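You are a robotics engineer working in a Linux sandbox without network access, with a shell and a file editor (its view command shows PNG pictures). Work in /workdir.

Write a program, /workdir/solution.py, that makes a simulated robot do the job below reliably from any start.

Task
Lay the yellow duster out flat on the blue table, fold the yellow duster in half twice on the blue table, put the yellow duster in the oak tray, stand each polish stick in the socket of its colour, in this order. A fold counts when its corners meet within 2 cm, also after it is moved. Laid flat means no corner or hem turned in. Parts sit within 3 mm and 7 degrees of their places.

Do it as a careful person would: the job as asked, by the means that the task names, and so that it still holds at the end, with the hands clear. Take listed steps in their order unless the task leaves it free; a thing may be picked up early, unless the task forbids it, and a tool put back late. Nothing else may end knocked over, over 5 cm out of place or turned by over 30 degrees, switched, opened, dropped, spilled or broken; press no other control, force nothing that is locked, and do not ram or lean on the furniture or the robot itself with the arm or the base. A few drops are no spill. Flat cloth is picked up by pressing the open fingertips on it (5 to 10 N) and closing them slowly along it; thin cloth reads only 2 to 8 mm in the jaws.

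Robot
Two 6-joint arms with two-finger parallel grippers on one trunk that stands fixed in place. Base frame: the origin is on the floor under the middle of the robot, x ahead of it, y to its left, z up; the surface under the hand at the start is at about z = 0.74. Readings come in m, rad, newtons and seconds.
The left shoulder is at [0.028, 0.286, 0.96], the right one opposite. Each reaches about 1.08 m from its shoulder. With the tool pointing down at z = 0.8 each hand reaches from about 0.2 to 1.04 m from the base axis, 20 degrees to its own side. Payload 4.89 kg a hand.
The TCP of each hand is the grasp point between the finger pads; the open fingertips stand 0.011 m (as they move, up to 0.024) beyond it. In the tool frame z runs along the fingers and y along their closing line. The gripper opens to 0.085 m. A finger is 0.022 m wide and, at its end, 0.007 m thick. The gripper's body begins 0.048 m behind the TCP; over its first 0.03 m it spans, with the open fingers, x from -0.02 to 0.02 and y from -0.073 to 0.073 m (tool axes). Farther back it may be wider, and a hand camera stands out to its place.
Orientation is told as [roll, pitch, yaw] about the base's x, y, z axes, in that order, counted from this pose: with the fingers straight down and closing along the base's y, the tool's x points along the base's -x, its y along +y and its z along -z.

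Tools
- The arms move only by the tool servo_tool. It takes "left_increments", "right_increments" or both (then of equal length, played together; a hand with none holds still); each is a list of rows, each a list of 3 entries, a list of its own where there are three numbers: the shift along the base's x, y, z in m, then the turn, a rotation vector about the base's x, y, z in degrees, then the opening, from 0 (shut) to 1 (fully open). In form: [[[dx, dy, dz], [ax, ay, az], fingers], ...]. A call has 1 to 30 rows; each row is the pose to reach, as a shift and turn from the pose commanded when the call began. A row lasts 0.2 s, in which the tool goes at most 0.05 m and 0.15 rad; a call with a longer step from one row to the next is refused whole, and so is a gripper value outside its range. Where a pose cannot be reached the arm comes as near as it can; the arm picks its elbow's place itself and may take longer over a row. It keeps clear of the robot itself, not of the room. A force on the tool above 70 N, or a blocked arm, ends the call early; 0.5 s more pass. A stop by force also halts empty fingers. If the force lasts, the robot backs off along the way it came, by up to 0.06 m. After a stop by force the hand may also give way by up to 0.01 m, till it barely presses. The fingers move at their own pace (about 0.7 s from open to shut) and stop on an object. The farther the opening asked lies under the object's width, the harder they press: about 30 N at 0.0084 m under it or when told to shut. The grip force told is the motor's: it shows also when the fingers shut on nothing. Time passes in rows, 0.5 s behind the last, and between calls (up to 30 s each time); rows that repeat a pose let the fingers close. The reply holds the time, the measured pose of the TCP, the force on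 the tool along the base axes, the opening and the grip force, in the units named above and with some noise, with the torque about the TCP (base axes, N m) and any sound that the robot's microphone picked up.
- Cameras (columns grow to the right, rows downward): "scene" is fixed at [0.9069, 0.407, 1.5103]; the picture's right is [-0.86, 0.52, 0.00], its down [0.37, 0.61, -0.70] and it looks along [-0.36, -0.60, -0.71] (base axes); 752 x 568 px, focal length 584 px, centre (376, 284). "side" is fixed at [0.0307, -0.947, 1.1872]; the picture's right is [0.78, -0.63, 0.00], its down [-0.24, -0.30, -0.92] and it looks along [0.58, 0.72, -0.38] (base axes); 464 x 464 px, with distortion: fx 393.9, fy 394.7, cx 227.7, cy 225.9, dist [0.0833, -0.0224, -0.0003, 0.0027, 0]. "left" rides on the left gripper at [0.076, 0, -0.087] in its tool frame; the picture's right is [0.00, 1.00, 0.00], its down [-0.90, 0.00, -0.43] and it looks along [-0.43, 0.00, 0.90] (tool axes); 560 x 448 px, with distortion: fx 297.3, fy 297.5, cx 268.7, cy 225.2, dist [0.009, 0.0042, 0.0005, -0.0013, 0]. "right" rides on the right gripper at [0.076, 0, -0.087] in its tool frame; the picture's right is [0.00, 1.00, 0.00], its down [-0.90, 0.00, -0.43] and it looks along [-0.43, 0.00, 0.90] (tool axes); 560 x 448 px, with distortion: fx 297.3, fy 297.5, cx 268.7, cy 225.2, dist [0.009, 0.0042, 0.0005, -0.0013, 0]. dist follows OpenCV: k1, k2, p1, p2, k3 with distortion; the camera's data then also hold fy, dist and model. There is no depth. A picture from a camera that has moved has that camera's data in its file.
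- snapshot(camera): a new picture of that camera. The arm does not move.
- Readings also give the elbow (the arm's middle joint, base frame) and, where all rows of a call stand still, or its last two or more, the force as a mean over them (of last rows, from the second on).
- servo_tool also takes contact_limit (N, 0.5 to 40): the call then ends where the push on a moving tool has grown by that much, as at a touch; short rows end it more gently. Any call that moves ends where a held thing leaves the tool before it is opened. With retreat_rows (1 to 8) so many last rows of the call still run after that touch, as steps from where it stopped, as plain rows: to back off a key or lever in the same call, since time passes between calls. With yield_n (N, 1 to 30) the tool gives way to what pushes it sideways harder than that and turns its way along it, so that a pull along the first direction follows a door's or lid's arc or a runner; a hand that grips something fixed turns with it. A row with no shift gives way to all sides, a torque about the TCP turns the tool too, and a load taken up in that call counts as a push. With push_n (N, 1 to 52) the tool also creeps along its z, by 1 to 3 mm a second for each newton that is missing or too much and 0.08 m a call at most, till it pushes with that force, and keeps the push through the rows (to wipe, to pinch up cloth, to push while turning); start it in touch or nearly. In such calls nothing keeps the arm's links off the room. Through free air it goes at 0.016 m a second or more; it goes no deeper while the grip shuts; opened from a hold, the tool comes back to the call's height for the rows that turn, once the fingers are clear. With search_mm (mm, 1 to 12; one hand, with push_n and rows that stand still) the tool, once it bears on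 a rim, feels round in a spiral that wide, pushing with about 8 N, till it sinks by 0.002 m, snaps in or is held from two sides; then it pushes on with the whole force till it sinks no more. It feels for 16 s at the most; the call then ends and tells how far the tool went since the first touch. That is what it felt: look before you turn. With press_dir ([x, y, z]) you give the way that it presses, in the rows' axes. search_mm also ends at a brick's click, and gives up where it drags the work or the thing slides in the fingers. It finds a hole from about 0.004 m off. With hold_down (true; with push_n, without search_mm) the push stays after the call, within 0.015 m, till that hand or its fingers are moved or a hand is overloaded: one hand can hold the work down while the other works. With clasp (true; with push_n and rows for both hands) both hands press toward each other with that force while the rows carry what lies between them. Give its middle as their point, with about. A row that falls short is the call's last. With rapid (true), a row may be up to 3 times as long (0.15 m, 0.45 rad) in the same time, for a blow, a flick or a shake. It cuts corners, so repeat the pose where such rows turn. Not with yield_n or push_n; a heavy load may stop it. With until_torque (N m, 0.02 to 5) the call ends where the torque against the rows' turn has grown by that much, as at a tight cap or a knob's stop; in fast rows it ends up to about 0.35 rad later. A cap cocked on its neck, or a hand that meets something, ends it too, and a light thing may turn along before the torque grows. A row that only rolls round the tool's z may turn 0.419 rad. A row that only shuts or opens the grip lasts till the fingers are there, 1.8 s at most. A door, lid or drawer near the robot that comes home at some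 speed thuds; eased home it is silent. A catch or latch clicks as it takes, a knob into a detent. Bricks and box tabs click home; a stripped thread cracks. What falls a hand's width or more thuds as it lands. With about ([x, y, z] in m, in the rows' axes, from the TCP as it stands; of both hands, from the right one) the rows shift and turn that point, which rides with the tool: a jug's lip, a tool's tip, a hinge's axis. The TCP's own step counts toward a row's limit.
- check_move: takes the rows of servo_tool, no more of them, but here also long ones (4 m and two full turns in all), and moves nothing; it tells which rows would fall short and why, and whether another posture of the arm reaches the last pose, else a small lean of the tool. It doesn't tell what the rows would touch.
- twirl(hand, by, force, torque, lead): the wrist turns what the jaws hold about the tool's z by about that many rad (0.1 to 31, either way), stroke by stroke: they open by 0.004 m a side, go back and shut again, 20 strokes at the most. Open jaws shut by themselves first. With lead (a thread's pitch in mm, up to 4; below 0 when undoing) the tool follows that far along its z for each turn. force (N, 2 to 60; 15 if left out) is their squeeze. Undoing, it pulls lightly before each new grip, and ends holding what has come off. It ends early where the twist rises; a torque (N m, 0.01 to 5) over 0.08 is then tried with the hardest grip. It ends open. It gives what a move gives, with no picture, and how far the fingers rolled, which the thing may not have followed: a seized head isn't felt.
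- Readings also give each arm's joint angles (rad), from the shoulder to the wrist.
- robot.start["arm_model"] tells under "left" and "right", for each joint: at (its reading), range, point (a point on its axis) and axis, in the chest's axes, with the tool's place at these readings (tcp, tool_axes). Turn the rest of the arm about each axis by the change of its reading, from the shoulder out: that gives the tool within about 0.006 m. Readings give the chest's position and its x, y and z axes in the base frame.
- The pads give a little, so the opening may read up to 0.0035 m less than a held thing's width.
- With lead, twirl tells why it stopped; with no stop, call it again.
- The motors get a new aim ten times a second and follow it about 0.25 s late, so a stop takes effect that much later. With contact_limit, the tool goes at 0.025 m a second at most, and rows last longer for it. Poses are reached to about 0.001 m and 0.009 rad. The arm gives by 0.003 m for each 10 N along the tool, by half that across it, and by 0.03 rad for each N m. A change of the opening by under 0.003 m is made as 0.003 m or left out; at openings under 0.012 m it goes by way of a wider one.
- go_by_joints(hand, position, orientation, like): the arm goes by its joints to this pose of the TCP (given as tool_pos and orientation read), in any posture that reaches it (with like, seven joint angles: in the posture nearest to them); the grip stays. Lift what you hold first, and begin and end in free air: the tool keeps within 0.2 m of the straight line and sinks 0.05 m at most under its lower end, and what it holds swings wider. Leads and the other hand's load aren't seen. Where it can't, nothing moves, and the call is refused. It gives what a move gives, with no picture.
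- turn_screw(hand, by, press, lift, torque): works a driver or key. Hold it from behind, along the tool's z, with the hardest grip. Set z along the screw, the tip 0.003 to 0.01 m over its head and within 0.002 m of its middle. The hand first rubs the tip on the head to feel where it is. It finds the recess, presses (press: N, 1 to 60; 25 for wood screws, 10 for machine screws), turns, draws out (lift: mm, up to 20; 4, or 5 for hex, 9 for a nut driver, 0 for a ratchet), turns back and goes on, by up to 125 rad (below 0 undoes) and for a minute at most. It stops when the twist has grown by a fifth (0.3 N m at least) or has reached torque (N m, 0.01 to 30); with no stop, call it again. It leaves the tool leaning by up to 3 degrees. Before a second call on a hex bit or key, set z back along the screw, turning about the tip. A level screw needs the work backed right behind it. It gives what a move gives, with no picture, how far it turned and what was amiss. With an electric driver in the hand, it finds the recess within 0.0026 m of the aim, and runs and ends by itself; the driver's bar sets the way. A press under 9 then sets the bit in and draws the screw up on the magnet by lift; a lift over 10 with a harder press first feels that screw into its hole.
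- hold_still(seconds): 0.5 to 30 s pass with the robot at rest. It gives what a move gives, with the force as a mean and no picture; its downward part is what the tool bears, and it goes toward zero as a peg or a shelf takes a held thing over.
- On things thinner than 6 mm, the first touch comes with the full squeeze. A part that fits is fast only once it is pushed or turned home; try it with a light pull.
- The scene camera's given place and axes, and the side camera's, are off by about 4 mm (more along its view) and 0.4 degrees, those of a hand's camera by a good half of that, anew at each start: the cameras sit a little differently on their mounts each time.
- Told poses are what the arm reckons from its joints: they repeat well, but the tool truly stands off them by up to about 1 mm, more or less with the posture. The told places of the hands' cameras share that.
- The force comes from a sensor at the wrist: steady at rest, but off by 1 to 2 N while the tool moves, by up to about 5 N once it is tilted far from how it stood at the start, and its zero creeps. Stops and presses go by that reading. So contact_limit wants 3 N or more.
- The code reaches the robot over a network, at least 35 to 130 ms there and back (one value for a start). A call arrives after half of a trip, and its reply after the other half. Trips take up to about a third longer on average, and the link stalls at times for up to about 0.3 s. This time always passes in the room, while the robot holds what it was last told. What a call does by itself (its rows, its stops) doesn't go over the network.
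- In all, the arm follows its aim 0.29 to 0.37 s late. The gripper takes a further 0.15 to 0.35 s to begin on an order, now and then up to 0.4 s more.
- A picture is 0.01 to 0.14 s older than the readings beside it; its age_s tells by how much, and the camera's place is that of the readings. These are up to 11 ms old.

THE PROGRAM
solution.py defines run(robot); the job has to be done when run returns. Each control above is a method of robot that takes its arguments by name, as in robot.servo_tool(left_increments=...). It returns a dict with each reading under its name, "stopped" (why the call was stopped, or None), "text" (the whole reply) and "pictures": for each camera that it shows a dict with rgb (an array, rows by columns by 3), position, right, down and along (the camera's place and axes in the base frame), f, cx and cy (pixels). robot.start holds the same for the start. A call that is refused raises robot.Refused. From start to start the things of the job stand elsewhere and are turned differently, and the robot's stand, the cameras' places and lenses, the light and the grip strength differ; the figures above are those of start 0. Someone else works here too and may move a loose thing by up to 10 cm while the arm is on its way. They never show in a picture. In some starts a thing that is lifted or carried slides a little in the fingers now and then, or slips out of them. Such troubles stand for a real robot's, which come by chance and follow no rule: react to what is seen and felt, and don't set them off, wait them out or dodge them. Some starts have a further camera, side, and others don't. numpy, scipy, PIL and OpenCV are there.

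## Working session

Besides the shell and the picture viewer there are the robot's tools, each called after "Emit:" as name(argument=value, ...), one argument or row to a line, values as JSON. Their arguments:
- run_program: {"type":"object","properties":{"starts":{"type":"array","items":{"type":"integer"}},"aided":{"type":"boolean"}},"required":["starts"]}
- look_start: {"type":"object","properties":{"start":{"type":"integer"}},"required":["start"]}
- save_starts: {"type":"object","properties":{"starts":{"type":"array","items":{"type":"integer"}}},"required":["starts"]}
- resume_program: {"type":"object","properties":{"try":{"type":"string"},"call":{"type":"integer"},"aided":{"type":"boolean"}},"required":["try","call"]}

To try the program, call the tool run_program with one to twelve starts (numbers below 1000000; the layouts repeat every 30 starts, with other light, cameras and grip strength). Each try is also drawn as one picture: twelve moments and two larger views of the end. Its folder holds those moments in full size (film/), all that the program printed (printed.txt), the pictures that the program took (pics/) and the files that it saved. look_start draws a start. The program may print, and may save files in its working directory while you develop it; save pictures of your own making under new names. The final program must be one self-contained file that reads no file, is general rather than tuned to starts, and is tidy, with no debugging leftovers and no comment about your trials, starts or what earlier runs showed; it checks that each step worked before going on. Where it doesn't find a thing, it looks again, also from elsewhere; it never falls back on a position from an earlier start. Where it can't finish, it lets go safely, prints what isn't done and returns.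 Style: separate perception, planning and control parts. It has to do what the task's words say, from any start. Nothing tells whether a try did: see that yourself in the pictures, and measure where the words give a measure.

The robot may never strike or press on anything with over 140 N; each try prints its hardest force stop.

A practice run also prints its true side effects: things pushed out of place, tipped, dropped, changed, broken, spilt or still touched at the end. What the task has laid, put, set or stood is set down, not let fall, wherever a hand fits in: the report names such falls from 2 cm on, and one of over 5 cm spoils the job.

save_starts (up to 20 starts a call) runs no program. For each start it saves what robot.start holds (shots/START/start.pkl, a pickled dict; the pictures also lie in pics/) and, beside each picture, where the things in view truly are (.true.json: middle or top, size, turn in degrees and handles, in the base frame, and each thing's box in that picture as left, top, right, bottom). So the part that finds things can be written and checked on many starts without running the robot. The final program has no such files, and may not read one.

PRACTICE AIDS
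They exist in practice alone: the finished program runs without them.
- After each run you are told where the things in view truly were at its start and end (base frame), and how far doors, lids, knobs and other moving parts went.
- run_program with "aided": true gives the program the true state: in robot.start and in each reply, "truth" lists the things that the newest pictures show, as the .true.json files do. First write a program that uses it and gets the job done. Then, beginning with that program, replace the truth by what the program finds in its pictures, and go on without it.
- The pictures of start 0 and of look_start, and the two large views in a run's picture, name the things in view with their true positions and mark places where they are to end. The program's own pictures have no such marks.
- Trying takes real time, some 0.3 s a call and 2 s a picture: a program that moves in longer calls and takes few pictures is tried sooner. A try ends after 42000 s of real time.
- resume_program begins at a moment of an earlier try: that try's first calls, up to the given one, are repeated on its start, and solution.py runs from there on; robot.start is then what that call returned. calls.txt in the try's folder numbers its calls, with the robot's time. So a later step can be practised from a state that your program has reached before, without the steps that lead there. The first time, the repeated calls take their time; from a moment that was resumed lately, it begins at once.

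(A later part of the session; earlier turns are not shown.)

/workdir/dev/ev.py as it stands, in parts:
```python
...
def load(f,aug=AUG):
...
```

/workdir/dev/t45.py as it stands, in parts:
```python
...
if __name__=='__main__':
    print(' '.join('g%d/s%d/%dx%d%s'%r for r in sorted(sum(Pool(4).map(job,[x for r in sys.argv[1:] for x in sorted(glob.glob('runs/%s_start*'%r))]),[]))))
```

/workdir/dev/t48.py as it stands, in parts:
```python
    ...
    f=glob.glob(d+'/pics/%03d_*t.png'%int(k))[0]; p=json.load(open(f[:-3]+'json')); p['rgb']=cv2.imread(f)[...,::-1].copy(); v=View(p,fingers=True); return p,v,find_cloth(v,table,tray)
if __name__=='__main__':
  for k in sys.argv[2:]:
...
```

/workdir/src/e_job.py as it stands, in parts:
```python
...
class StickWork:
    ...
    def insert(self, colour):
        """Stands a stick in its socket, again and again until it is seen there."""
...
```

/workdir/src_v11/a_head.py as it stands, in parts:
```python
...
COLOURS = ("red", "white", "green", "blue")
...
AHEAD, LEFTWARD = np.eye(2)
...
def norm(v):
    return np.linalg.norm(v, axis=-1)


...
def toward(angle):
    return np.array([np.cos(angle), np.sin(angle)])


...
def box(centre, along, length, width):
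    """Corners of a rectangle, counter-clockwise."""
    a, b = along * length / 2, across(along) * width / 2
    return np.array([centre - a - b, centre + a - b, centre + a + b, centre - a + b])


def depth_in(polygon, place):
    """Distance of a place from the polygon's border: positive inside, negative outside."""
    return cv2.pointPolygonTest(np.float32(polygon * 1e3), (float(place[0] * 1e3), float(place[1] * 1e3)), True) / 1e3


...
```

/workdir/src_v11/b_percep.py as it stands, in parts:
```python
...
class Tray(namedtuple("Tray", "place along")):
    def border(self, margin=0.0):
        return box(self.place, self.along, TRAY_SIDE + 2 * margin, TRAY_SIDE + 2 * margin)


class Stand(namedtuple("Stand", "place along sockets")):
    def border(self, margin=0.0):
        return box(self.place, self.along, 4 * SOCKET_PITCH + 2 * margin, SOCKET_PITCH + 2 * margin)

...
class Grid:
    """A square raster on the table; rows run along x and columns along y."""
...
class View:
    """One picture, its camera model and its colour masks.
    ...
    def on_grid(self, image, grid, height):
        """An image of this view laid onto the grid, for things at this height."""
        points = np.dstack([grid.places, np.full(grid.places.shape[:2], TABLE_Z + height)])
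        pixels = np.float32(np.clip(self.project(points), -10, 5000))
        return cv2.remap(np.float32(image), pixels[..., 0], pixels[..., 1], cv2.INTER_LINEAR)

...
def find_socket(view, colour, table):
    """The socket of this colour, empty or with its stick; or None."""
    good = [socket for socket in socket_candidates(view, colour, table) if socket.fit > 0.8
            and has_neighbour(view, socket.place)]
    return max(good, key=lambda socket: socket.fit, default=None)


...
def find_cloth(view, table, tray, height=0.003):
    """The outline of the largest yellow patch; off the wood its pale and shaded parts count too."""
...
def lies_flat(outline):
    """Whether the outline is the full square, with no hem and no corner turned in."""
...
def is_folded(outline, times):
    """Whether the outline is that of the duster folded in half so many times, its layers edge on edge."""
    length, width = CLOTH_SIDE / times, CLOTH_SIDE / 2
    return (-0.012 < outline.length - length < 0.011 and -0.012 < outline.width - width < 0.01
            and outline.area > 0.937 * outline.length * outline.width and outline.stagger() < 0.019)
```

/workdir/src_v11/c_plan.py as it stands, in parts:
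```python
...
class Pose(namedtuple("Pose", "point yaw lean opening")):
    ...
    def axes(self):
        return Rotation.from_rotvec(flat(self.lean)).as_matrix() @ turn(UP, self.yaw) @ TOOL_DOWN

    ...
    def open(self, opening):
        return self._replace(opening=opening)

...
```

Emit:
run_program(
  starts=[362,392,422,369,370,376,358,341,342,343,344,363],
)

```text
start 362: the program ran to its end; ended at 1074 s after 445 calls; force stops 0; side effects: none; picture: runs/089_start362/film.png
truly, at the start (base frame, m): yellow duster middle [0.718, 0.658, 0.768], its own corners [[0.714, 0.7, 0.741], [0.79, 0.6, 0.741], [0.66, 0.626, 0.78], [0.701, 0.708, 0.741]], 22% lying open; blue table top [0.848, 0.345, 0.74], turned -90.0 degrees; duster tray top [0.645, 0.072, 0.745], turned -81.0 degrees; red polish stick middle [0.971, 0.662, 0.77], turned -11.0 degrees; white polish stick middle [0.807, 0.353, 0.77], turned 119.0 degrees; green polish stick middle [0.879, 0.485, 0.77], turned -137.0 degrees; blue polish stick middle [0.76, 0.722, 0.77], turned 41.0 degrees; oak tray middle [0.645, 0.072, 0.754], turned -81.0 degrees; polish stick stand middle [0.838, 0.055, 0.754], turned -90.0 degrees
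truly, at the end (base frame, m): yellow duster middle [0.646, 0.072, 0.749], its own corners [[0.573, 0.133, 0.756], [0.577, 0.137, 0.756], [0.576, 0.138, 0.749], [0.574, 0.132, 0.746]], 27% lying open; blue table top [0.848, 0.345, 0.74], turned -90.0 degrees; duster tray top [0.645, 0.072, 0.745], turned -81.0 degrees; red polish stick middle [0.839, 0.127, 0.778], turned -11.0 degrees; white polish stick middle [0.838, 0.078, 0.778], turned 120.0 degrees; green polish stick middle [0.838, 0.032, 0.778], turned -137.0 degrees; blue polish stick middle [0.838, -0.017, 0.778], turned 41.0 degrees
The duster did not come out truly folded.
Done: the duster is folded and in the tray, and the sticks stand in their sockets.

start 392: the program ran to its end; ended at 1215 s after 504 calls; force stops 0; side effects: none; picture: runs/089_start392/film.png
truly, at the start (base frame, m): yellow duster middle [0.718, 0.658, 0.768], its own corners [[0.714, 0.7, 0.741], [0.79, 0.6, 0.741], [0.66, 0.626, 0.78], [0.701, 0.708, 0.741]], 22% lying open; blue table top [0.848, 0.345, 0.74], turned -90.0 degrees; duster tray top [0.645, 0.072, 0.745], turned -81.0 degrees; red polish stick middle [0.971, 0.662, 0.77], turned -11.0 degrees; white polish stick middle [0.807, 0.353, 0.77], turned 119.0 degrees; green polish stick middle [0.879, 0.485, 0.77], turned -137.0 degrees; blue polish stick middle [0.76, 0.722, 0.77], turned 41.0 degrees; oak tray middle [0.645, 0.072, 0.754], turned -81.0 degrees; polish stick stand middle [0.838, 0.055, 0.754], turned -90.0 degrees
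truly, at the end (base frame, m): yellow duster middle [0.644, 0.07, 0.749], its own corners [[0.571, 0.132, 0.747], [0.569, 0.132, 0.749], [0.565, 0.126, 0.75], [0.57, 0.128, 0.746]], 27% lying open; blue table top [0.848, 0.345, 0.74], turned -90.0 degrees; duster tray top [0.645, 0.072, 0.745], turned -81.0 degrees; red polish stick middle [0.837, 0.127, 0.778], turned -11.0 degrees; white polish stick middle [0.838, 0.079, 0.778], turned 119.0 degrees; green polish stick middle [0.838, 0.03, 0.778], turned -138.0 degrees; blue polish stick middle [0.838, -0.016, 0.778], turned 41.0 degrees
The duster did not come out truly folded.
Done: the duster is folded and in the tray, and the sticks stand in their sockets.

start 422: the program ran to its end; ended at 1256 s after 471 calls; force stops 0; side effects: none; picture: runs/089_start422/film.png
truly, at the start (base frame, m): yellow duster middle [0.718, 0.658, 0.768], its own corners [[0.714, 0.7, 0.741], [0.79, 0.6, 0.741], [0.66, 0.626, 0.78], [0.701, 0.708, 0.741]], 22% lying open; blue table top [0.848, 0.345, 0.74], turned -90.0 degrees; duster tray top [0.645, 0.072, 0.745], turned -81.0 degrees; red polish stick middle [0.971, 0.662, 0.77], turned -11.0 degrees; white polish stick middle [0.807, 0.353, 0.77], turned 119.0 degrees; green polish stick middle [0.879, 0.485, 0.77], turned -137.0 degrees; blue polish stick middle [0.76, 0.722, 0.77], turned 41.0 degrees; oak tray middle [0.645, 0.072, 0.754], turned -81.0 degrees
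truly, at the end (base frame, m): yellow duster middle [0.64, 0.071, 0.749], its own corners [[0.561, 0.118, 0.747], [0.562, 0.13, 0.749], [0.559, 0.127, 0.75], [0.56, 0.124, 0.752]], 27% lying open; blue table top [0.848, 0.345, 0.74], turned -90.0 degrees; duster tray top [0.645, 0.072, 0.745], turned -81.0 degrees; red polish stick middle [0.838, 0.127, 0.778], turned -7.0 degrees; white polish stick middle [0.838, 0.079, 0.778], turned 121.0 degrees; green polish stick middle [0.838, 0.032, 0.778], turned -137.0 degrees; blue polish stick middle [0.838, -0.017, 0.778], turned 41.0 degrees
Done: the duster is folded and in the tray, and the sticks stand in their sockets.

start 369: the program ran to its end; ended at 649 s after 300 calls; force stops 0; side effects: none; picture: runs/089_start369/film.png
truly, at the start (base frame, m): yellow duster middle [0.514, 0.476, 0.758], its own corners [[0.536, 0.554, 0.754], [0.572, 0.415, 0.741], [0.406, 0.351, 0.741], [0.458, 0.565, 0.741]], 41% lying open; blue table top [0.698, 0.195, 0.74], turned -90.0 degrees; duster tray top [0.509, -0.141, 0.745], turned -100.0 degrees; red polish stick middle [0.852, 0.6, 0.77], turned 2.0 degrees; white polish stick middle [0.744, 0.233, 0.77], turned -39.0 degrees; green polish stick middle [0.81, 0.359, 0.77], turned -38.0 degrees; blue polish stick middle [0.791, 0.465, 0.77], turned -89.0 degrees; oak tray middle [0.509, -0.141, 0.754], turned -100.0 degrees; polish stick stand middle [0.688, -0.095, 0.754], turned -90.0 degrees
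truly, at the end (base frame, m): yellow duster middle [0.503, -0.142, 0.749], its own corners [[0.449, -0.06, 0.748], [0.45, -0.065, 0.746], [0.446, -0.063, 0.753], [0.449, -0.058, 0.749]], 27% lying open; blue table top [0.698, 0.195, 0.74], turned -90.0 degrees; duster tray top [0.509, -0.141, 0.745], turned -100.0 degrees; red polish stick middle [0.688, -0.023, 0.778], turned 3.0 degrees; white polish stick middle [0.688, -0.07, 0.778], turned -38.0 degrees; green polish stick middle [0.688, -0.119, 0.778], turned -36.0 degrees; blue polish stick middle [0.688, -0.168, 0.778], turned -89.0 degrees; lantern plinth middle [0.618, -0.59, 0.808], turned -90.0 degrees
Done: the duster is folded and in the tray, and the sticks stand in their sockets.

start 370: the program ran to its end; ended at 1053 s after 445 calls; force stops 0; side effects: none; picture: runs/089_start370/film.png
truly, at the start (base frame, m): yellow duster middle [0.633, 0.203, 0.764], its own corners [[0.65, 0.272, 0.741], [0.691, 0.135, 0.741], [0.575, 0.206, 0.778], [0.588, 0.288, 0.744]], 26% lying open; blue table top [0.848, -0.055, 0.74], turned -90.0 degrees; duster tray top [0.652, -0.297, 0.745], turned -81.0 degrees; red polish stick middle [0.805, 0.35, 0.77], turned -160.0 degrees; white polish stick middle [1.008, 0.146, 0.77], turned 67.0 degrees; green polish stick middle [0.831, 0.082, 0.77], turned 168.0 degrees; blue polish stick middle [0.842, 0.143, 0.77], turned -59.0 degrees; oak tray middle [0.652, -0.297, 0.754], turned -81.0 degrees; polish stick stand middle [0.838, -0.345, 0.754], turned -90.0 degrees
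truly, at the end (base frame, m): yellow duster middle [0.654, -0.314, 0.749], its own corners [[0.614, -0.404, 0.75], [0.612, -0.402, 0.747], [0.622, -0.405, 0.746], [0.617, -0.4, 0.752]], 27% lying open; blue table top [0.848, -0.055, 0.74], turned -90.0 degrees; duster tray top [0.652, -0.297, 0.745], turned -81.0 degrees; red polish stick middle [0.838, -0.273, 0.778], turned -161.0 degrees; white polish stick middle [0.838, -0.322, 0.778], turned 67.0 degrees; green polish stick middle [0.838, -0.37, 0.778], turned 168.0 degrees; blue polish stick middle [0.838, -0.418, 0.778], turned -58.0 degrees
Done: the duster is folded and in the tray, and the sticks stand in their sockets.

start 376: the program ran to its end; ended at 718 s after 298 calls; force stops 0; side effects: none; picture: runs/089_start376/film.png
truly, at the start (base frame, m): yellow duster middle [0.676, -0.016, 0.755], its own corners [[0.703, 0.059, 0.741], [0.761, -0.072, 0.741], [0.624, -0.02, 0.774], [0.628, 0.049, 0.741]], 37% lying open; blue table top [0.848, -0.255, 0.74], turned -90.0 degrees; duster tray top [0.659, -0.493, 0.745], turned -90.0 degrees; red polish stick middle [0.848, 0.073, 0.77], turned 2.0 degrees; white polish stick middle [0.809, -0.075, 0.77], turned 45.0 degrees; green polish stick middle [0.943, 0.15, 0.77], turned 56.0 degrees; blue polish stick middle [0.92, -0.044, 0.77], turned 124.0 degrees; oak tray middle [0.659, -0.493, 0.754], turned -90.0 degrees; polish stick stand middle [0.838, -0.545, 0.754], turned -90.0 degrees
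truly, at the end (base frame, m): yellow duster middle [0.657, -0.495, 0.749], its own corners [[0.59, -0.422, 0.753], [0.594, -0.42, 0.749], [0.595, -0.421, 0.747], [0.591, -0.426, 0.746]], 26% lying open; blue table top [0.848, -0.255, 0.74], turned -90.0 degrees; duster tray top [0.659, -0.493, 0.745], turned -90.0 degrees; red polish stick middle [0.829, -0.47, 0.778], turned 7.0 degrees; white polish stick middle [0.831, -0.519, 0.778], turned 51.0 degrees; green polish stick middle [0.834, -0.567, 0.778], turned 54.0 degrees; blue polish stick middle [0.836, -0.615, 0.778], turned 126.0 degrees; oak tray middle [0.659, -0.493, 0.754], turned -90.0 degrees
Done: the duster is folded and in the tray, and the sticks stand in their sockets.

start 358: the program ran to its end; ended at 618 s after 288 calls; force stops 0; side effects: none; picture: runs/089_start358/film.png
truly, at the start (base frame, m): yellow duster middle [0.633, 0.122, 0.758], its own corners [[0.694, 0.174, 0.741], [0.7, 0.04, 0.741], [0.572, 0.111, 0.781], [0.598, 0.17, 0.741]], 34% lying open; blue table top [0.848, -0.155, 0.74], turned -90.0 degrees; duster tray top [0.636, -0.372, 0.745], turned -89.0 degrees; red polish stick middle [0.863, 0.199, 0.77], turned 41.0 degrees; white polish stick middle [0.746, -0.032, 0.77], turned -109.0 degrees; green polish stick middle [0.81, 0.312, 0.77], turned 68.0 degrees; blue polish stick middle [0.97, -0.09, 0.77], turned -96.0 degrees; oak tray middle [0.636, -0.372, 0.754], turned -89.0 degrees; polish stick stand middle [0.838, -0.445, 0.754], turned -90.0 degrees
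truly, at the end (base frame, m): yellow duster middle [0.626, -0.375, 0.75], its own corners [[0.557, -0.304, 0.748], [0.562, -0.308, 0.746], [0.554, -0.313, 0.751], [0.555, -0.305, 0.75]], 27% lying open; blue table top [0.848, -0.155, 0.74], turned -90.0 degrees; duster tray top [0.636, -0.372, 0.745], turned -89.0 degrees; red polish stick middle [0.838, -0.374, 0.778], turned 41.0 degrees; white polish stick middle [0.838, -0.421, 0.778], turned -109.0 degrees; green polish stick middle [0.838, -0.469, 0.778], turned 68.0 degrees; blue polish stick middle [0.838, -0.517, 0.778], turned -96.0 degrees; oak tray middle [0.636, -0.372, 0.754], turned -89.0 degrees
Done: the duster is folded and in the tray, and the sticks stand in their sockets.

start 341: the program ran to its end; ended at 756 s after 343 calls; force stops 0; side effects: none; picture: runs/089_start341/film.png
truly, at the start (base frame, m): yellow duster middle [0.544, 0.212, 0.758], its own corners [[0.595, 0.286, 0.741], [0.6, 0.121, 0.741], [0.495, 0.213, 0.758], [0.495, 0.284, 0.741]], 33% lying open; blue table top [0.748, -0.105, 0.74], turned -90.0 degrees; duster tray top [0.555, -0.443, 0.745], turned -73.0 degrees; red polish stick middle [0.86, 0.02, 0.77], turned 94.0 degrees; white polish stick middle [0.809, 0.068, 0.77], turned -47.0 degrees; green polish stick middle [0.734, 0.153, 0.77], turned 41.0 degrees; blue polish stick middle [0.891, 0.157, 0.77], turned 19.0 degrees; oak tray middle [0.555, -0.443, 0.754], turned -73.0 degrees; polish stick stand middle [0.738, -0.395, 0.754], turned -90.0 degrees
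truly, at the end (base frame, m): yellow duster middle [0.554, -0.448, 0.749], its own corners [[0.47, -0.398, 0.753], [0.474, -0.396, 0.749], [0.473, -0.394, 0.747], [0.469, -0.401, 0.746]], 27% lying open; blue table top [0.748, -0.105, 0.74], turned -90.0 degrees; duster tray top [0.555, -0.443, 0.745], turned -73.0 degrees; red polish stick middle [0.739, -0.323, 0.778], turned 94.0 degrees; white polish stick middle [0.738, -0.371, 0.778], turned -49.0 degrees; green polish stick middle [0.739, -0.419, 0.778], turned 39.0 degrees; blue polish stick middle [0.738, -0.468, 0.778], turned 18.0 degrees; oak tray middle [0.555, -0.443, 0.754], turned -73.0 degrees
Done: the duster is folded and in the tray, and the sticks stand in their sockets.

start 342: the program ran to its end; ended at 1709 s after 703 calls; force stops 0; side effects: none; picture: runs/089_start342/film.png
truly, at the start (base frame, m): yellow duster middle [0.471, 0.135, 0.758], its own corners [[0.522, 0.191, 0.741], [0.537, 0.054, 0.741], [0.408, 0.137, 0.772], [0.431, 0.213, 0.741]], 36% lying open; blue table top [0.698, -0.155, 0.74], turned -90.0 degrees; duster tray top [0.523, -0.446, 0.745], turned -97.0 degrees; red polish stick middle [0.822, 0.181, 0.77], turned 157.0 degrees; white polish stick middle [0.72, 0.099, 0.77], turned 89.0 degrees; green polish stick middle [0.619, 0.252, 0.77], turned -54.0 degrees; blue polish stick middle [0.764, 0.201, 0.77], turned -19.0 degrees; polish stick stand middle [0.688, -0.445, 0.754], turned -90.0 degrees; oak tray middle [0.523, -0.446, 0.754], turned -97.0 degrees
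truly, at the end (base frame, m): yellow duster middle [0.523, -0.449, 0.749], its own corners [[0.464, -0.373, 0.753], [0.463, -0.375, 0.746], [0.468, -0.37, 0.747], [0.467, -0.368, 0.753]], 27% lying open; blue table top [0.698, -0.155, 0.74], turned -90.0 degrees; duster tray top [0.523, -0.446, 0.745], turned -97.0 degrees; red polish stick middle [0.689, -0.373, 0.778], turned 157.0 degrees; white polish stick middle [0.688, -0.421, 0.778], turned 88.0 degrees; green polish stick middle [0.689, -0.468, 0.778], turned -55.0 degrees; blue polish stick middle [0.689, -0.516, 0.778], turned -18.0 degrees; oak tray middle [0.523, -0.446, 0.754], turned -97.0 degrees; polish stick stand middle [0.688, -0.445, 0.754], turned -90.0 degrees
The duster did not come out truly folded.
The duster did not come out truly folded.
Done: the duster is folded and in the tray, and the sticks stand in their sockets.

start 343: the program ran to its end; ended at 589 s after 279 calls; force stops 0; side effects: none; picture: runs/089_start343/film.png
truly, at the start (base frame, m): yellow duster middle [0.597, 0.033, 0.758], its own corners [[0.653, 0.084, 0.741], [0.634, -0.061, 0.741], [0.556, 0.036, 0.781], [0.587, 0.124, 0.744]], 34% lying open; blue table top [0.748, -0.255, 0.74], turned -90.0 degrees; duster tray top [0.567, -0.542, 0.745], turned -96.0 degrees; red polish stick middle [0.838, 0.003, 0.77], turned -131.0 degrees; white polish stick middle [0.79, 0.078, 0.77], turned -132.0 degrees; green polish stick middle [0.689, 0.074, 0.77], turned 126.0 degrees; blue polish stick middle [0.671, 0.158, 0.77], turned -138.0 degrees; polish stick stand middle [0.738, -0.545, 0.754], turned -90.0 degrees; oak tray middle [0.567, -0.542, 0.754], turned -96.0 degrees
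truly, at the end (base frame, m): yellow duster middle [0.564, -0.541, 0.753], its own corners [[0.504, -0.465, 0.75], [0.512, -0.461, 0.749], [0.511, -0.461, 0.748], [0.513, -0.465, 0.746]], 26% lying open; blue table top [0.748, -0.255, 0.74], turned -90.0 degrees; duster tray top [0.567, -0.542, 0.745], turned -96.0 degrees; red polish stick middle [0.738, -0.472, 0.778], turned -131.0 degrees; white polish stick middle [0.738, -0.52, 0.778], turned -131.0 degrees; green polish stick middle [0.739, -0.569, 0.778], turned 126.0 degrees; blue polish stick middle [0.739, -0.617, 0.778], turned -140.0 degrees; oak tray middle [0.567, -0.542, 0.754], turned -96.0 degrees
Done: the duster is folded and in the tray, and the sticks stand in their sockets.

start 344: the program ran to its end; ended at 1048 s after 453 calls; force stops 0; side effects: none; picture: runs/089_start344/film.png
truly, at the start (base frame, m): yellow duster middle [0.584, -0.005, 0.76], its own corners [[0.58, 0.074, 0.741], [0.693, -0.043, 0.741], [0.545, -0.015, 0.772], [0.527, 0.062, 0.741]], 35% lying open; blue table top [0.798, -0.205, 0.74], turned -90.0 degrees; duster tray top [0.604, -0.529, 0.745], turned -85.0 degrees; red polish stick middle [0.811, 0.217, 0.77], turned 144.0 degrees; white polish stick middle [0.797, -0.039, 0.77], turned -9.0 degrees; green polish stick middle [0.811, 0.009, 0.77], turned -97.0 degrees; blue polish stick middle [0.885, -0.091, 0.77], turned -39.0 degrees; oak tray middle [0.604, -0.529, 0.754], turned -85.0 degrees; polish stick stand middle [0.788, -0.495, 0.754], turned -90.0 degrees
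truly, at the end (base frame, m): yellow duster middle [0.597, -0.531, 0.749], its own corners [[0.52, -0.476, 0.746], [0.521, -0.472, 0.753], [0.521, -0.469, 0.75], [0.522, -0.467, 0.749]], 27% lying open; blue table top [0.798, -0.205, 0.74], turned -90.0 degrees; duster tray top [0.604, -0.529, 0.745], turned -85.0 degrees; red polish stick middle [0.788, -0.423, 0.778], turned 146.0 degrees; white polish stick middle [0.788, -0.47, 0.778], turned -10.0 degrees; green polish stick middle [0.788, -0.519, 0.778], turned -99.0 degrees; blue polish stick middle [0.788, -0.566, 0.778], turned -37.0 degrees; oak tray middle [0.604, -0.529, 0.754], turned -85.0 degrees
The duster did not come out truly folded.
Done: the duster is folded and in the tray, and the sticks stand in their sockets.

start 363: the program ran to its end; ended at 1075 s after 454 calls; force stops 0; side effects: none; picture: runs/089_start363/film.png
truly, at the start (base frame, m): yellow duster middle [0.432, 0.181, 0.759], its own corners [[0.487, 0.233, 0.741], [0.461, 0.085, 0.741], [0.419, 0.15, 0.766], [0.421, 0.258, 0.751]], 30% lying open; blue table top [0.648, -0.055, 0.74], turned -90.0 degrees; duster tray top [0.452, -0.393, 0.745], turned -81.0 degrees; red polish stick middle [0.74, 0.219, 0.77], turned -138.0 degrees; white polish stick middle [0.717, 0.046, 0.77], turned 5.0 degrees; green polish stick middle [0.536, 0.004, 0.77], turned 135.0 degrees; blue polish stick middle [0.681, 0.404, 0.77], turned 15.0 degrees; polish stick stand middle [0.638, -0.345, 0.754], turned -90.0 degrees; oak tray middle [0.452, -0.393, 0.754], turned -81.0 degrees
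truly, at the end (base frame, m): yellow duster middle [0.454, -0.396, 0.749], its own corners [[0.381, -0.333, 0.749], [0.378, -0.331, 0.751], [0.376, -0.336, 0.752], [0.38, -0.339, 0.746]], 27% lying open; blue table top [0.648, -0.055, 0.74], turned -90.0 degrees; duster tray top [0.452, -0.393, 0.745], turned -81.0 degrees; red polish stick middle [0.632, -0.277, 0.778], turned -142.0 degrees; white polish stick middle [0.631, -0.324, 0.778], turned 14.0 degrees; green polish stick middle [0.632, -0.372, 0.778], turned 142.0 degrees; blue polish stick middle [0.632, -0.42, 0.778], turned 10.0 degrees; oak tray middle [0.452, -0.393, 0.754], turned -81.0 degrees; polish stick stand middle [0.632, -0.348, 0.754], turned -90.0 degrees
The duster did not come out truly folded.
Done: the duster is folded and in the tray, and the sticks stand in their sockets.
```

```bash
cd /workdir && cat > dev/t49.py <<'E'
import numpy as np
def report(D):
    for k,(c,s) in D.items():
        c=np.array(c,float).reshape(4,3); s=np.array(s,float).reshape(4,2); m=s.mean(0); sl=(np.arange(4)-1.5)*48
        d=sl@(s-m); d/=np.linalg.norm(d)
        print(k,'corner gap %.1f mm'%np.linalg.norm(c[:,None]-c,axis=-1).max(),' stick off the row %.1f mm'%np.linalg.norm(s-m-np.outer(sl,d),axis=1).max())
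E
python3 - <<'E'
import sys; sys.path.insert(0,'dev')
from t49 import *
report({362:([573,133,756,577,137,756,576,138,749,574,132,746],[839,127,838,78,838,32,838,-17]),
392:([571,132,747,569,132,749,565,126,750,570,128,746],[837,127,838,79,838,30,838,-16]),
422:([561,118,747,562,130,749,559,127,750,560,124,752],[838,127,838,79,838,32,838,-17]),
369:([449,-60,748,450,-65,746,446,-63,753,449,-58,749],[688,-23,688,-70,688,-119,688,-168]),
370:([614,-404,750,612,-402,747,622,-405,746,617,-400,752],[838,-273,838,-322,838,-370,838,-418]),
376:([590,-422,753,594,-420,749,595,-421,747,591,-426,746],[829,-470,831,-519,834,-567,836,-615]),
358:([557,-304,748,562,-308,746,554,-313,751,555,-305,750],[838,-374,838,-421,838,-469,838,-517]),
341:([470,-398,753,474,-396,749,473,-394,747,469,-401,746],[739,-323,738,-371,739,-419,738,-468]),
342:([464,-373,753,463,-375,746,468,-370,747,467,-368,753],[689,-373,688,-421,689,-468,689,-516]),
343:([504,-465,750,512,-461,749,511,-461,748,513,-465,746],[738,-472,738,-520,739,-569,739,-617]),
344:([520,-476,746,521,-472,753,521,-469,750,522,-467,749],[788,-423,788,-470,788,-519,788,-566]),
363:([381,-333,749,378,-331,751,376,-336,752,380,-339,746],[632,-277,631,-324,632,-372,632,-420])})
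E
cat dev/t46.py
```

```text
362 corner gap 11.6 mm  stick off the row 1.1 mm
392 corner gap 9.0 mm  stick off the row 1.0 mm
422 corner gap 12.2 mm  stick off the row 0.8 mm
369 corner gap 8.3 mm  stick off the row 1.0 mm
370 corner gap 10.5 mm  stick off the row 0.8 mm
376 corner gap 8.1 mm  stick off the row 0.8 mm
358 corner gap 10.7 mm  stick off the row 0.8 mm
341 corner gap 8.1 mm  stick off the row 0.8 mm
342 corner gap 10.7 mm  stick off the row 0.9 mm
343 corner gap 9.8 mm  stick off the row 0.6 mm
344 corner gap 9.7 mm  stick off the row 0.5 mm
363 corner gap 9.6 mm  stick off the row 0.9 mm
# contact sheet of the duster in an unlogged run: t46.py RUNDIR
import sys,glob,json,cv2,numpy as np
exec(''.join(l for f in ('a_head','b_percep','c_plan') for l in open('/workdir/src/%s.py'%f)))
d=sys.argv[1]; n=int(d.split('start')[1])%30
T={t['name']:t for f in glob.glob('shots/%d/pics/*.true.json'%n) for t in json.load(open(f))['things']}
table=box(np.array(T['blue table']['top'][:2])+[.006,0],AHEAD,.668,1.21); tr=T['duster tray']; tray=Tray(np.array(tr['top'][:2]),toward(np.radians(tr['yaw'])))
sp=table.mean(0)-(.016,.29); lane=plan_lane(table,tray,Stand(sp,LEFTWARD,{})); print(lane); ims=[]
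for f in sorted(glob.glob(d+'/pics/*[t].png'),key=lambda f:int(f.split('/')[-1].split('_')[0])):
    p=json.load(open(f[:-3]+'json')); p['rgb']=cv2.imread(f)[...,::-1].copy()
    if p['position'][2]<1.08: continue
    v=View(p,fingers=True); o=find_cloth(v,table,tray)
    if not o or not o.whole: continue
    g=Grid(lane.at(.2),.28,.0033); im=np.uint8(v.on_grid(p['rgb'],g,.003))[...,::-1].copy()
    cv2.putText(im,'%s %.2f%s'%(f.split('/')[-1].split('_')[0],o.cover,' F'*bool(o.cover>.9 and lies_flat(o))),(2,12),0,.45,(255,255,255),1); ims.append(im)
ims+=[ims[0]*0]*(-len(ims)%10); cv2.imwrite('v/a.jpg',np.vstack([np.hstack(ims[i:i+10]) for i in range(0,len(ims),10)]))
```

View /workdir/runs/089_start343/film.png

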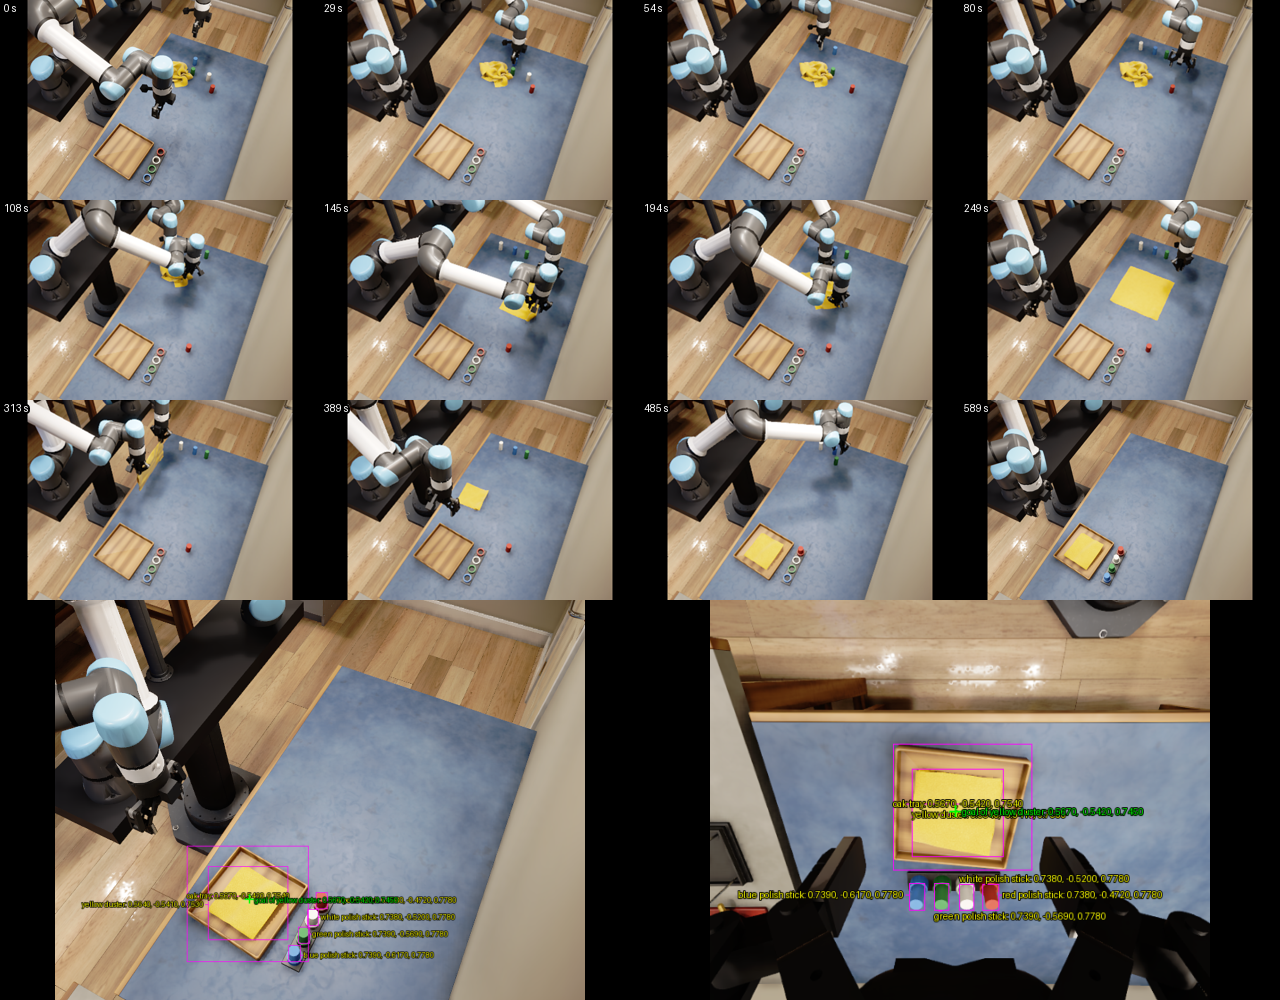

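```bash
cd /workdir && cat > dev/t50.py <<'E'
# last flat / once / twice folded / tray views of unlogged runs: t50.py RUN
import sys,glob,json,cv2,numpy as np
from multiprocessing import Pool
exec(''.join(l for f in ('a_head','b_percep','c_plan') for l in open('/workdir/src/%s.py'%f)))
def one(d):
    cv2.setNumThreads(1)
    n=int(d.split('start')[1])%30
    T={t['name']:t for f in glob.glob('shots/%d/pics/*.true.json'%n) for t in json.load(open(f))['things']}
    table=box(np.array(T['blue table']['top'][:2])+[.006,0],AHEAD,.668,1.21); tr=T['duster tray']; tray=Tray(np.array(tr['top'][:2]),toward(np.radians(tr['yaw'])))
    tests=[lambda o:depth_in(tray.border(),o.place)>0 and is_folded(o,2),lambda o:depth_in(tray.border(),o.place)<0 and is_folded(o,2),lambda o:is_folded(o,1),lambda o:o.cover>.9 and lies_flat(o)]
    ims=[]
    for f in sorted(glob.glob(d+'/pics/*[t].png'),key=lambda f:-int(f.split('/')[-1].split('_')[0])):
        p=json.load(open(f[:-3]+'json'))
        if p['position'][2]<1.04: continue
        p['rgb']=cv2.imread(f)[...,::-1].copy()
        v=View(p,fingers=True); o=find_cloth(v,table,tray,(.011,.006,.006,.003)[len(ims)])
        if o and o.whole and tests[len(ims)](o):
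            h=(.13,.13,.195,.195)[len(ims)]; g=Grid(o.place,h,h/100); im=np.uint8(v.on_grid(p['rgb'],g,.005))[...,::-1].copy()
            cv2.putText(im,'%s %dx%d'%(d.split('start')[1],o.length*1e3,o.width*1e3),(2,12),0,.45,(255,255,255),1); ims.append(im)
            if len(ims)==4: break
    ims+=[np.zeros((200,200,3),np.uint8)]*(4-len(ims))
    return np.hstack(ims[::-1])
if __name__=='__main__':
    r=Pool(6).map(one,sorted(glob.glob('runs/%s_start*'%sys.argv[1]))); r+=[r[0]*0]*(len(r)%2)
    cv2.imwrite('v/stages_%s.jpg'%sys.argv[1],np.vstack([np.hstack(r[i:i+2]) for i in range(0,len(r),2)]))
E
time python3 dev/t50.py 089
```

```text
real	0m7.900s
user	0m13.141s
sys	0m2.065s
```

View /workdir/v/stages_089.jpg

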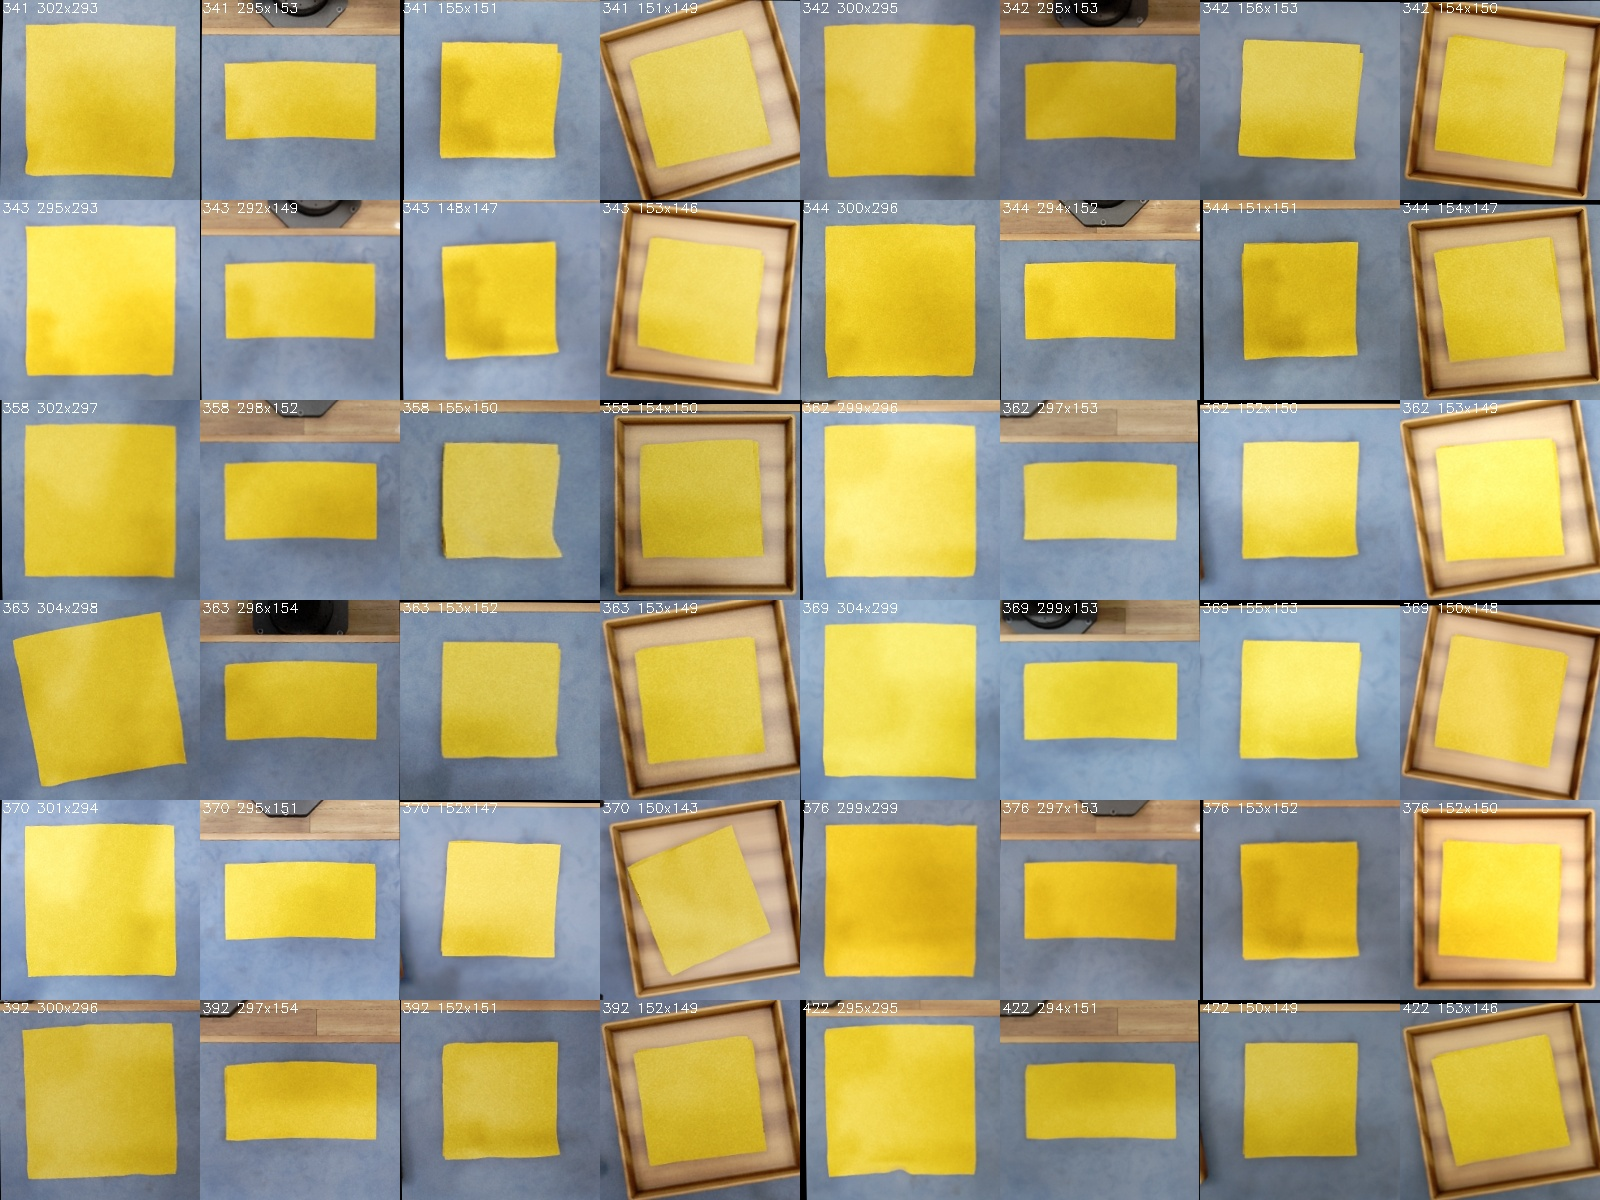

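```bash
cd /workdir && cat > dev/t51.py <<'E'
# sockets as seen (uncorrected camera) against the truth at the start: t51.py RUNDIR
import sys,glob,json,cv2,numpy as np
exec(''.join(l for f in ('a_head','b_percep','c_plan') for l in open('/workdir/src/%s.py'%f)))
d=sys.argv[1]; n=int(d.split('start')[1])%30
T={t['name']:t for f in glob.glob('shots/%d/pics/*.true.json'%n) for t in json.load(open(f))['things']}
top=np.array(T['blue table']['top'][:2]); table=box(top+[.006,0],AHEAD,.668,1.21)
true=dict(zip(COLOURS,[top-(.01,.29)+(0,s) for s in (.072,.024,-.024,-.072)]))
for f in sorted(glob.glob(d+'/pics/*[t].png'),key=lambda f:int(f.split('/')[-1].split('_')[0]))[-32:]:
    p=json.load(open(f[:-3]+'json'))
    if p['position'][2]>.985: continue
    c=min(COLOURS,key=lambda c:norm(true[c]-p['position'][:2]))
    if norm(true[c]-p['position'][:2])>.02: continue
    p['rgb']=cv2.imread(f)[...,::-1].copy(); v=View(p,fingers=True); s=find_socket(v,c,table)
    print(f.split('/')[-1],c,'right axis',np.round(v.axes[0,:2],2),s and (np.round((s.place-true[c])*1e3,1),round(s.fit,2),s.filled))
E
for s in 363 376 343; do echo $s; python3 dev/t51.py runs/089_start$s; tail -n 110 runs/089_start$s/calls.txt | awk '{d=$2-p; p=$2; printf "%s ", ($4=="snapshot")?"|":sprintf("%.1f",d)}'; echo; done
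```

```text
363
420_right.png blue right axis [ 0.97 -0.23] (array([ 0.2, -0.9]), np.float64(0.97), False)
423_right.png blue right axis [-0.97  0.23] (array([-1.8,  0.6]), np.float64(0.98), False)
433_right.png white right axis [-1.  0.] (array([-2. , -0.3]), np.float64(0.98), False)
453_right.png red right axis [-1.  0.] (array([-6.6, -2.3]), np.float64(0.93), False)
483_right.png blue right axis [-1.    0.01] (array([-4.3, -1.9]), np.float64(0.98), False)
499_right.png green right axis [-1.    0.01] (array([-4.5, -2.5]), np.float64(0.94), False)
| 2.6 | 3.9 1.6 1.7 2.0 5.3 | 6.9 1.1 1.4 1.4 1.1 2.2 | 2.3 | 2.4 | 2.4 | 3.9 | 5.3 1.3 | 1.8 | 1.8 | 1.7 2.2 2.0 2.2 1.6 | 1.9 1.5 2.8 16.9 17.0 1.8 1.1 2.0 | 1.5 | 3.4 | 5.3 2.1 2.2 5.2 1.0 | 1.9 1.4 2.8 18.2 1.8 1.1 2.0 | 1.9 | 4.4 | 4.0 2.2 2.0 2.3 1.1 1.4 1.1 4.8 | 5.4 1.4 2.2 2.2 4.7 2.0 | 1.9 2.4 1.3 1.2 1.9 | 1.4 | 4.4 | 3.5 2.2 1.5 5.6 1.7 | 1.9 1.3 2.7 7.2 6.9 1.3 1.2 1.9 | 3.4 
376
240_right.png blue right axis [ 0.91 -0.4 ] (array([-0.5, -1. ]), np.float64(0.98), False)
243_right.png blue right axis [-0.91  0.41] (array([1.3, 0.8]), np.float64(0.98), False)
254_right.png white right axis [-1.  0.] (array([0.8, 1.1]), np.float64(0.98), False)
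285_right.png blue right axis [-1. -0.] (array([-0.5,  2. ]), np.float64(0.99), False)
313_right.png red right axis [-1.  0.] (array([-1.9,  1. ]), np.float64(0.92), False)
336_right.png green right axis [-1.  0.] (array([-3.2,  3.1]), np.float64(0.94), False)
455.2 1.3 1.2 2.4 | 2.6 | 3.3 | 3.6 | 1.9 | 5.2 1.4 | 2.0 | 2.3 | 1.7 2.2 1.5 2.0 3.2 | 2.1 1.8 2.8 17.0 17.0 1.8 2.0 2.0 | 1.7 | 2.3 | 4.3 2.2 2.0 1.8 1.4 1.3 1.2 3.4 | 5.5 1.4 2.1 1.9 1.9 1.8 | 2.0 2.3 1.4 1.2 2.0 | 1.9 | 4.7 | 2.1 2.2 1.4 2.5 1.4 1.5 1.2 4.4 | 5.3 1.3 2.2 1.6 4.8 2.0 | 1.8 2.3 2.7 17.0 17.0 2.2 1.1 2.9 | 2.5 | 5.4 1.3 | 5.2 1.4 2.2 2.2 5.5 2.2 | 1.8 1.6 2.7 1.8 1.1 2.0 | 3.4 
343
230_right.png blue right axis [ 0.89 -0.46] (array([ 0.1, -2.6]), np.float64(0.89), False)
234_right.png blue right axis [-0.89  0.46] (array([-0.1,  2.5]), np.float64(0.91), False)
244_right.png red right axis [-1.    0.01] (array([-0.9,  1.2]), np.float64(0.98), False)
273_right.png green right axis [-1.  0.] (array([-1.1,  1.5]), np.float64(0.97), False)
295_right.png blue right axis [-1.    0.01] (array([-0.6,  2.1]), np.float64(0.92), False)
314_right.png white right axis [-1.    0.01] (array([-1.4,  1.9]), np.float64(0.94), False)
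| 2.9 | 2.8 1.5 1.7 1.9 5.7 | 6.9 1.1 1.3 1.3 1.1 2.3 | 2.4 | 2.3 | 2.3 | 1.8 | 5.1 1.3 | 1.9 | 1.8 | 1.4 2.1 1.5 1.9 1.3 | 1.8 1.5 2.8 1.9 1.1 1.9 | 1.6 | 3.4 | 2.3 2.1 2.2 1.8 1.2 1.3 1.1 4.3 | 5.2 1.3 2.1 2.6 5.3 1.5 | 1.8 1.4 2.7 5.4 1.3 1.1 2.0 | 1.4 | 5.2 1.4 | 5.5 1.3 2.1 1.5 5.9 1.9 | 1.9 1.4 2.7 5.1 1.5 1.1 1.9 | 1.6 | 4.8 | 1.6 2.1 1.5 5.9 1.3 | 1.9 1.5 2.7 1.7 1.1 1.9 | 3.5 
```

```bash
cd /workdir && python3 dev/t46.py runs/089_start422
```

```text
Lane(near=np.float64(0.52), middle=np.float64(0.43000000000000005), reach=0.3099999999999999)
```

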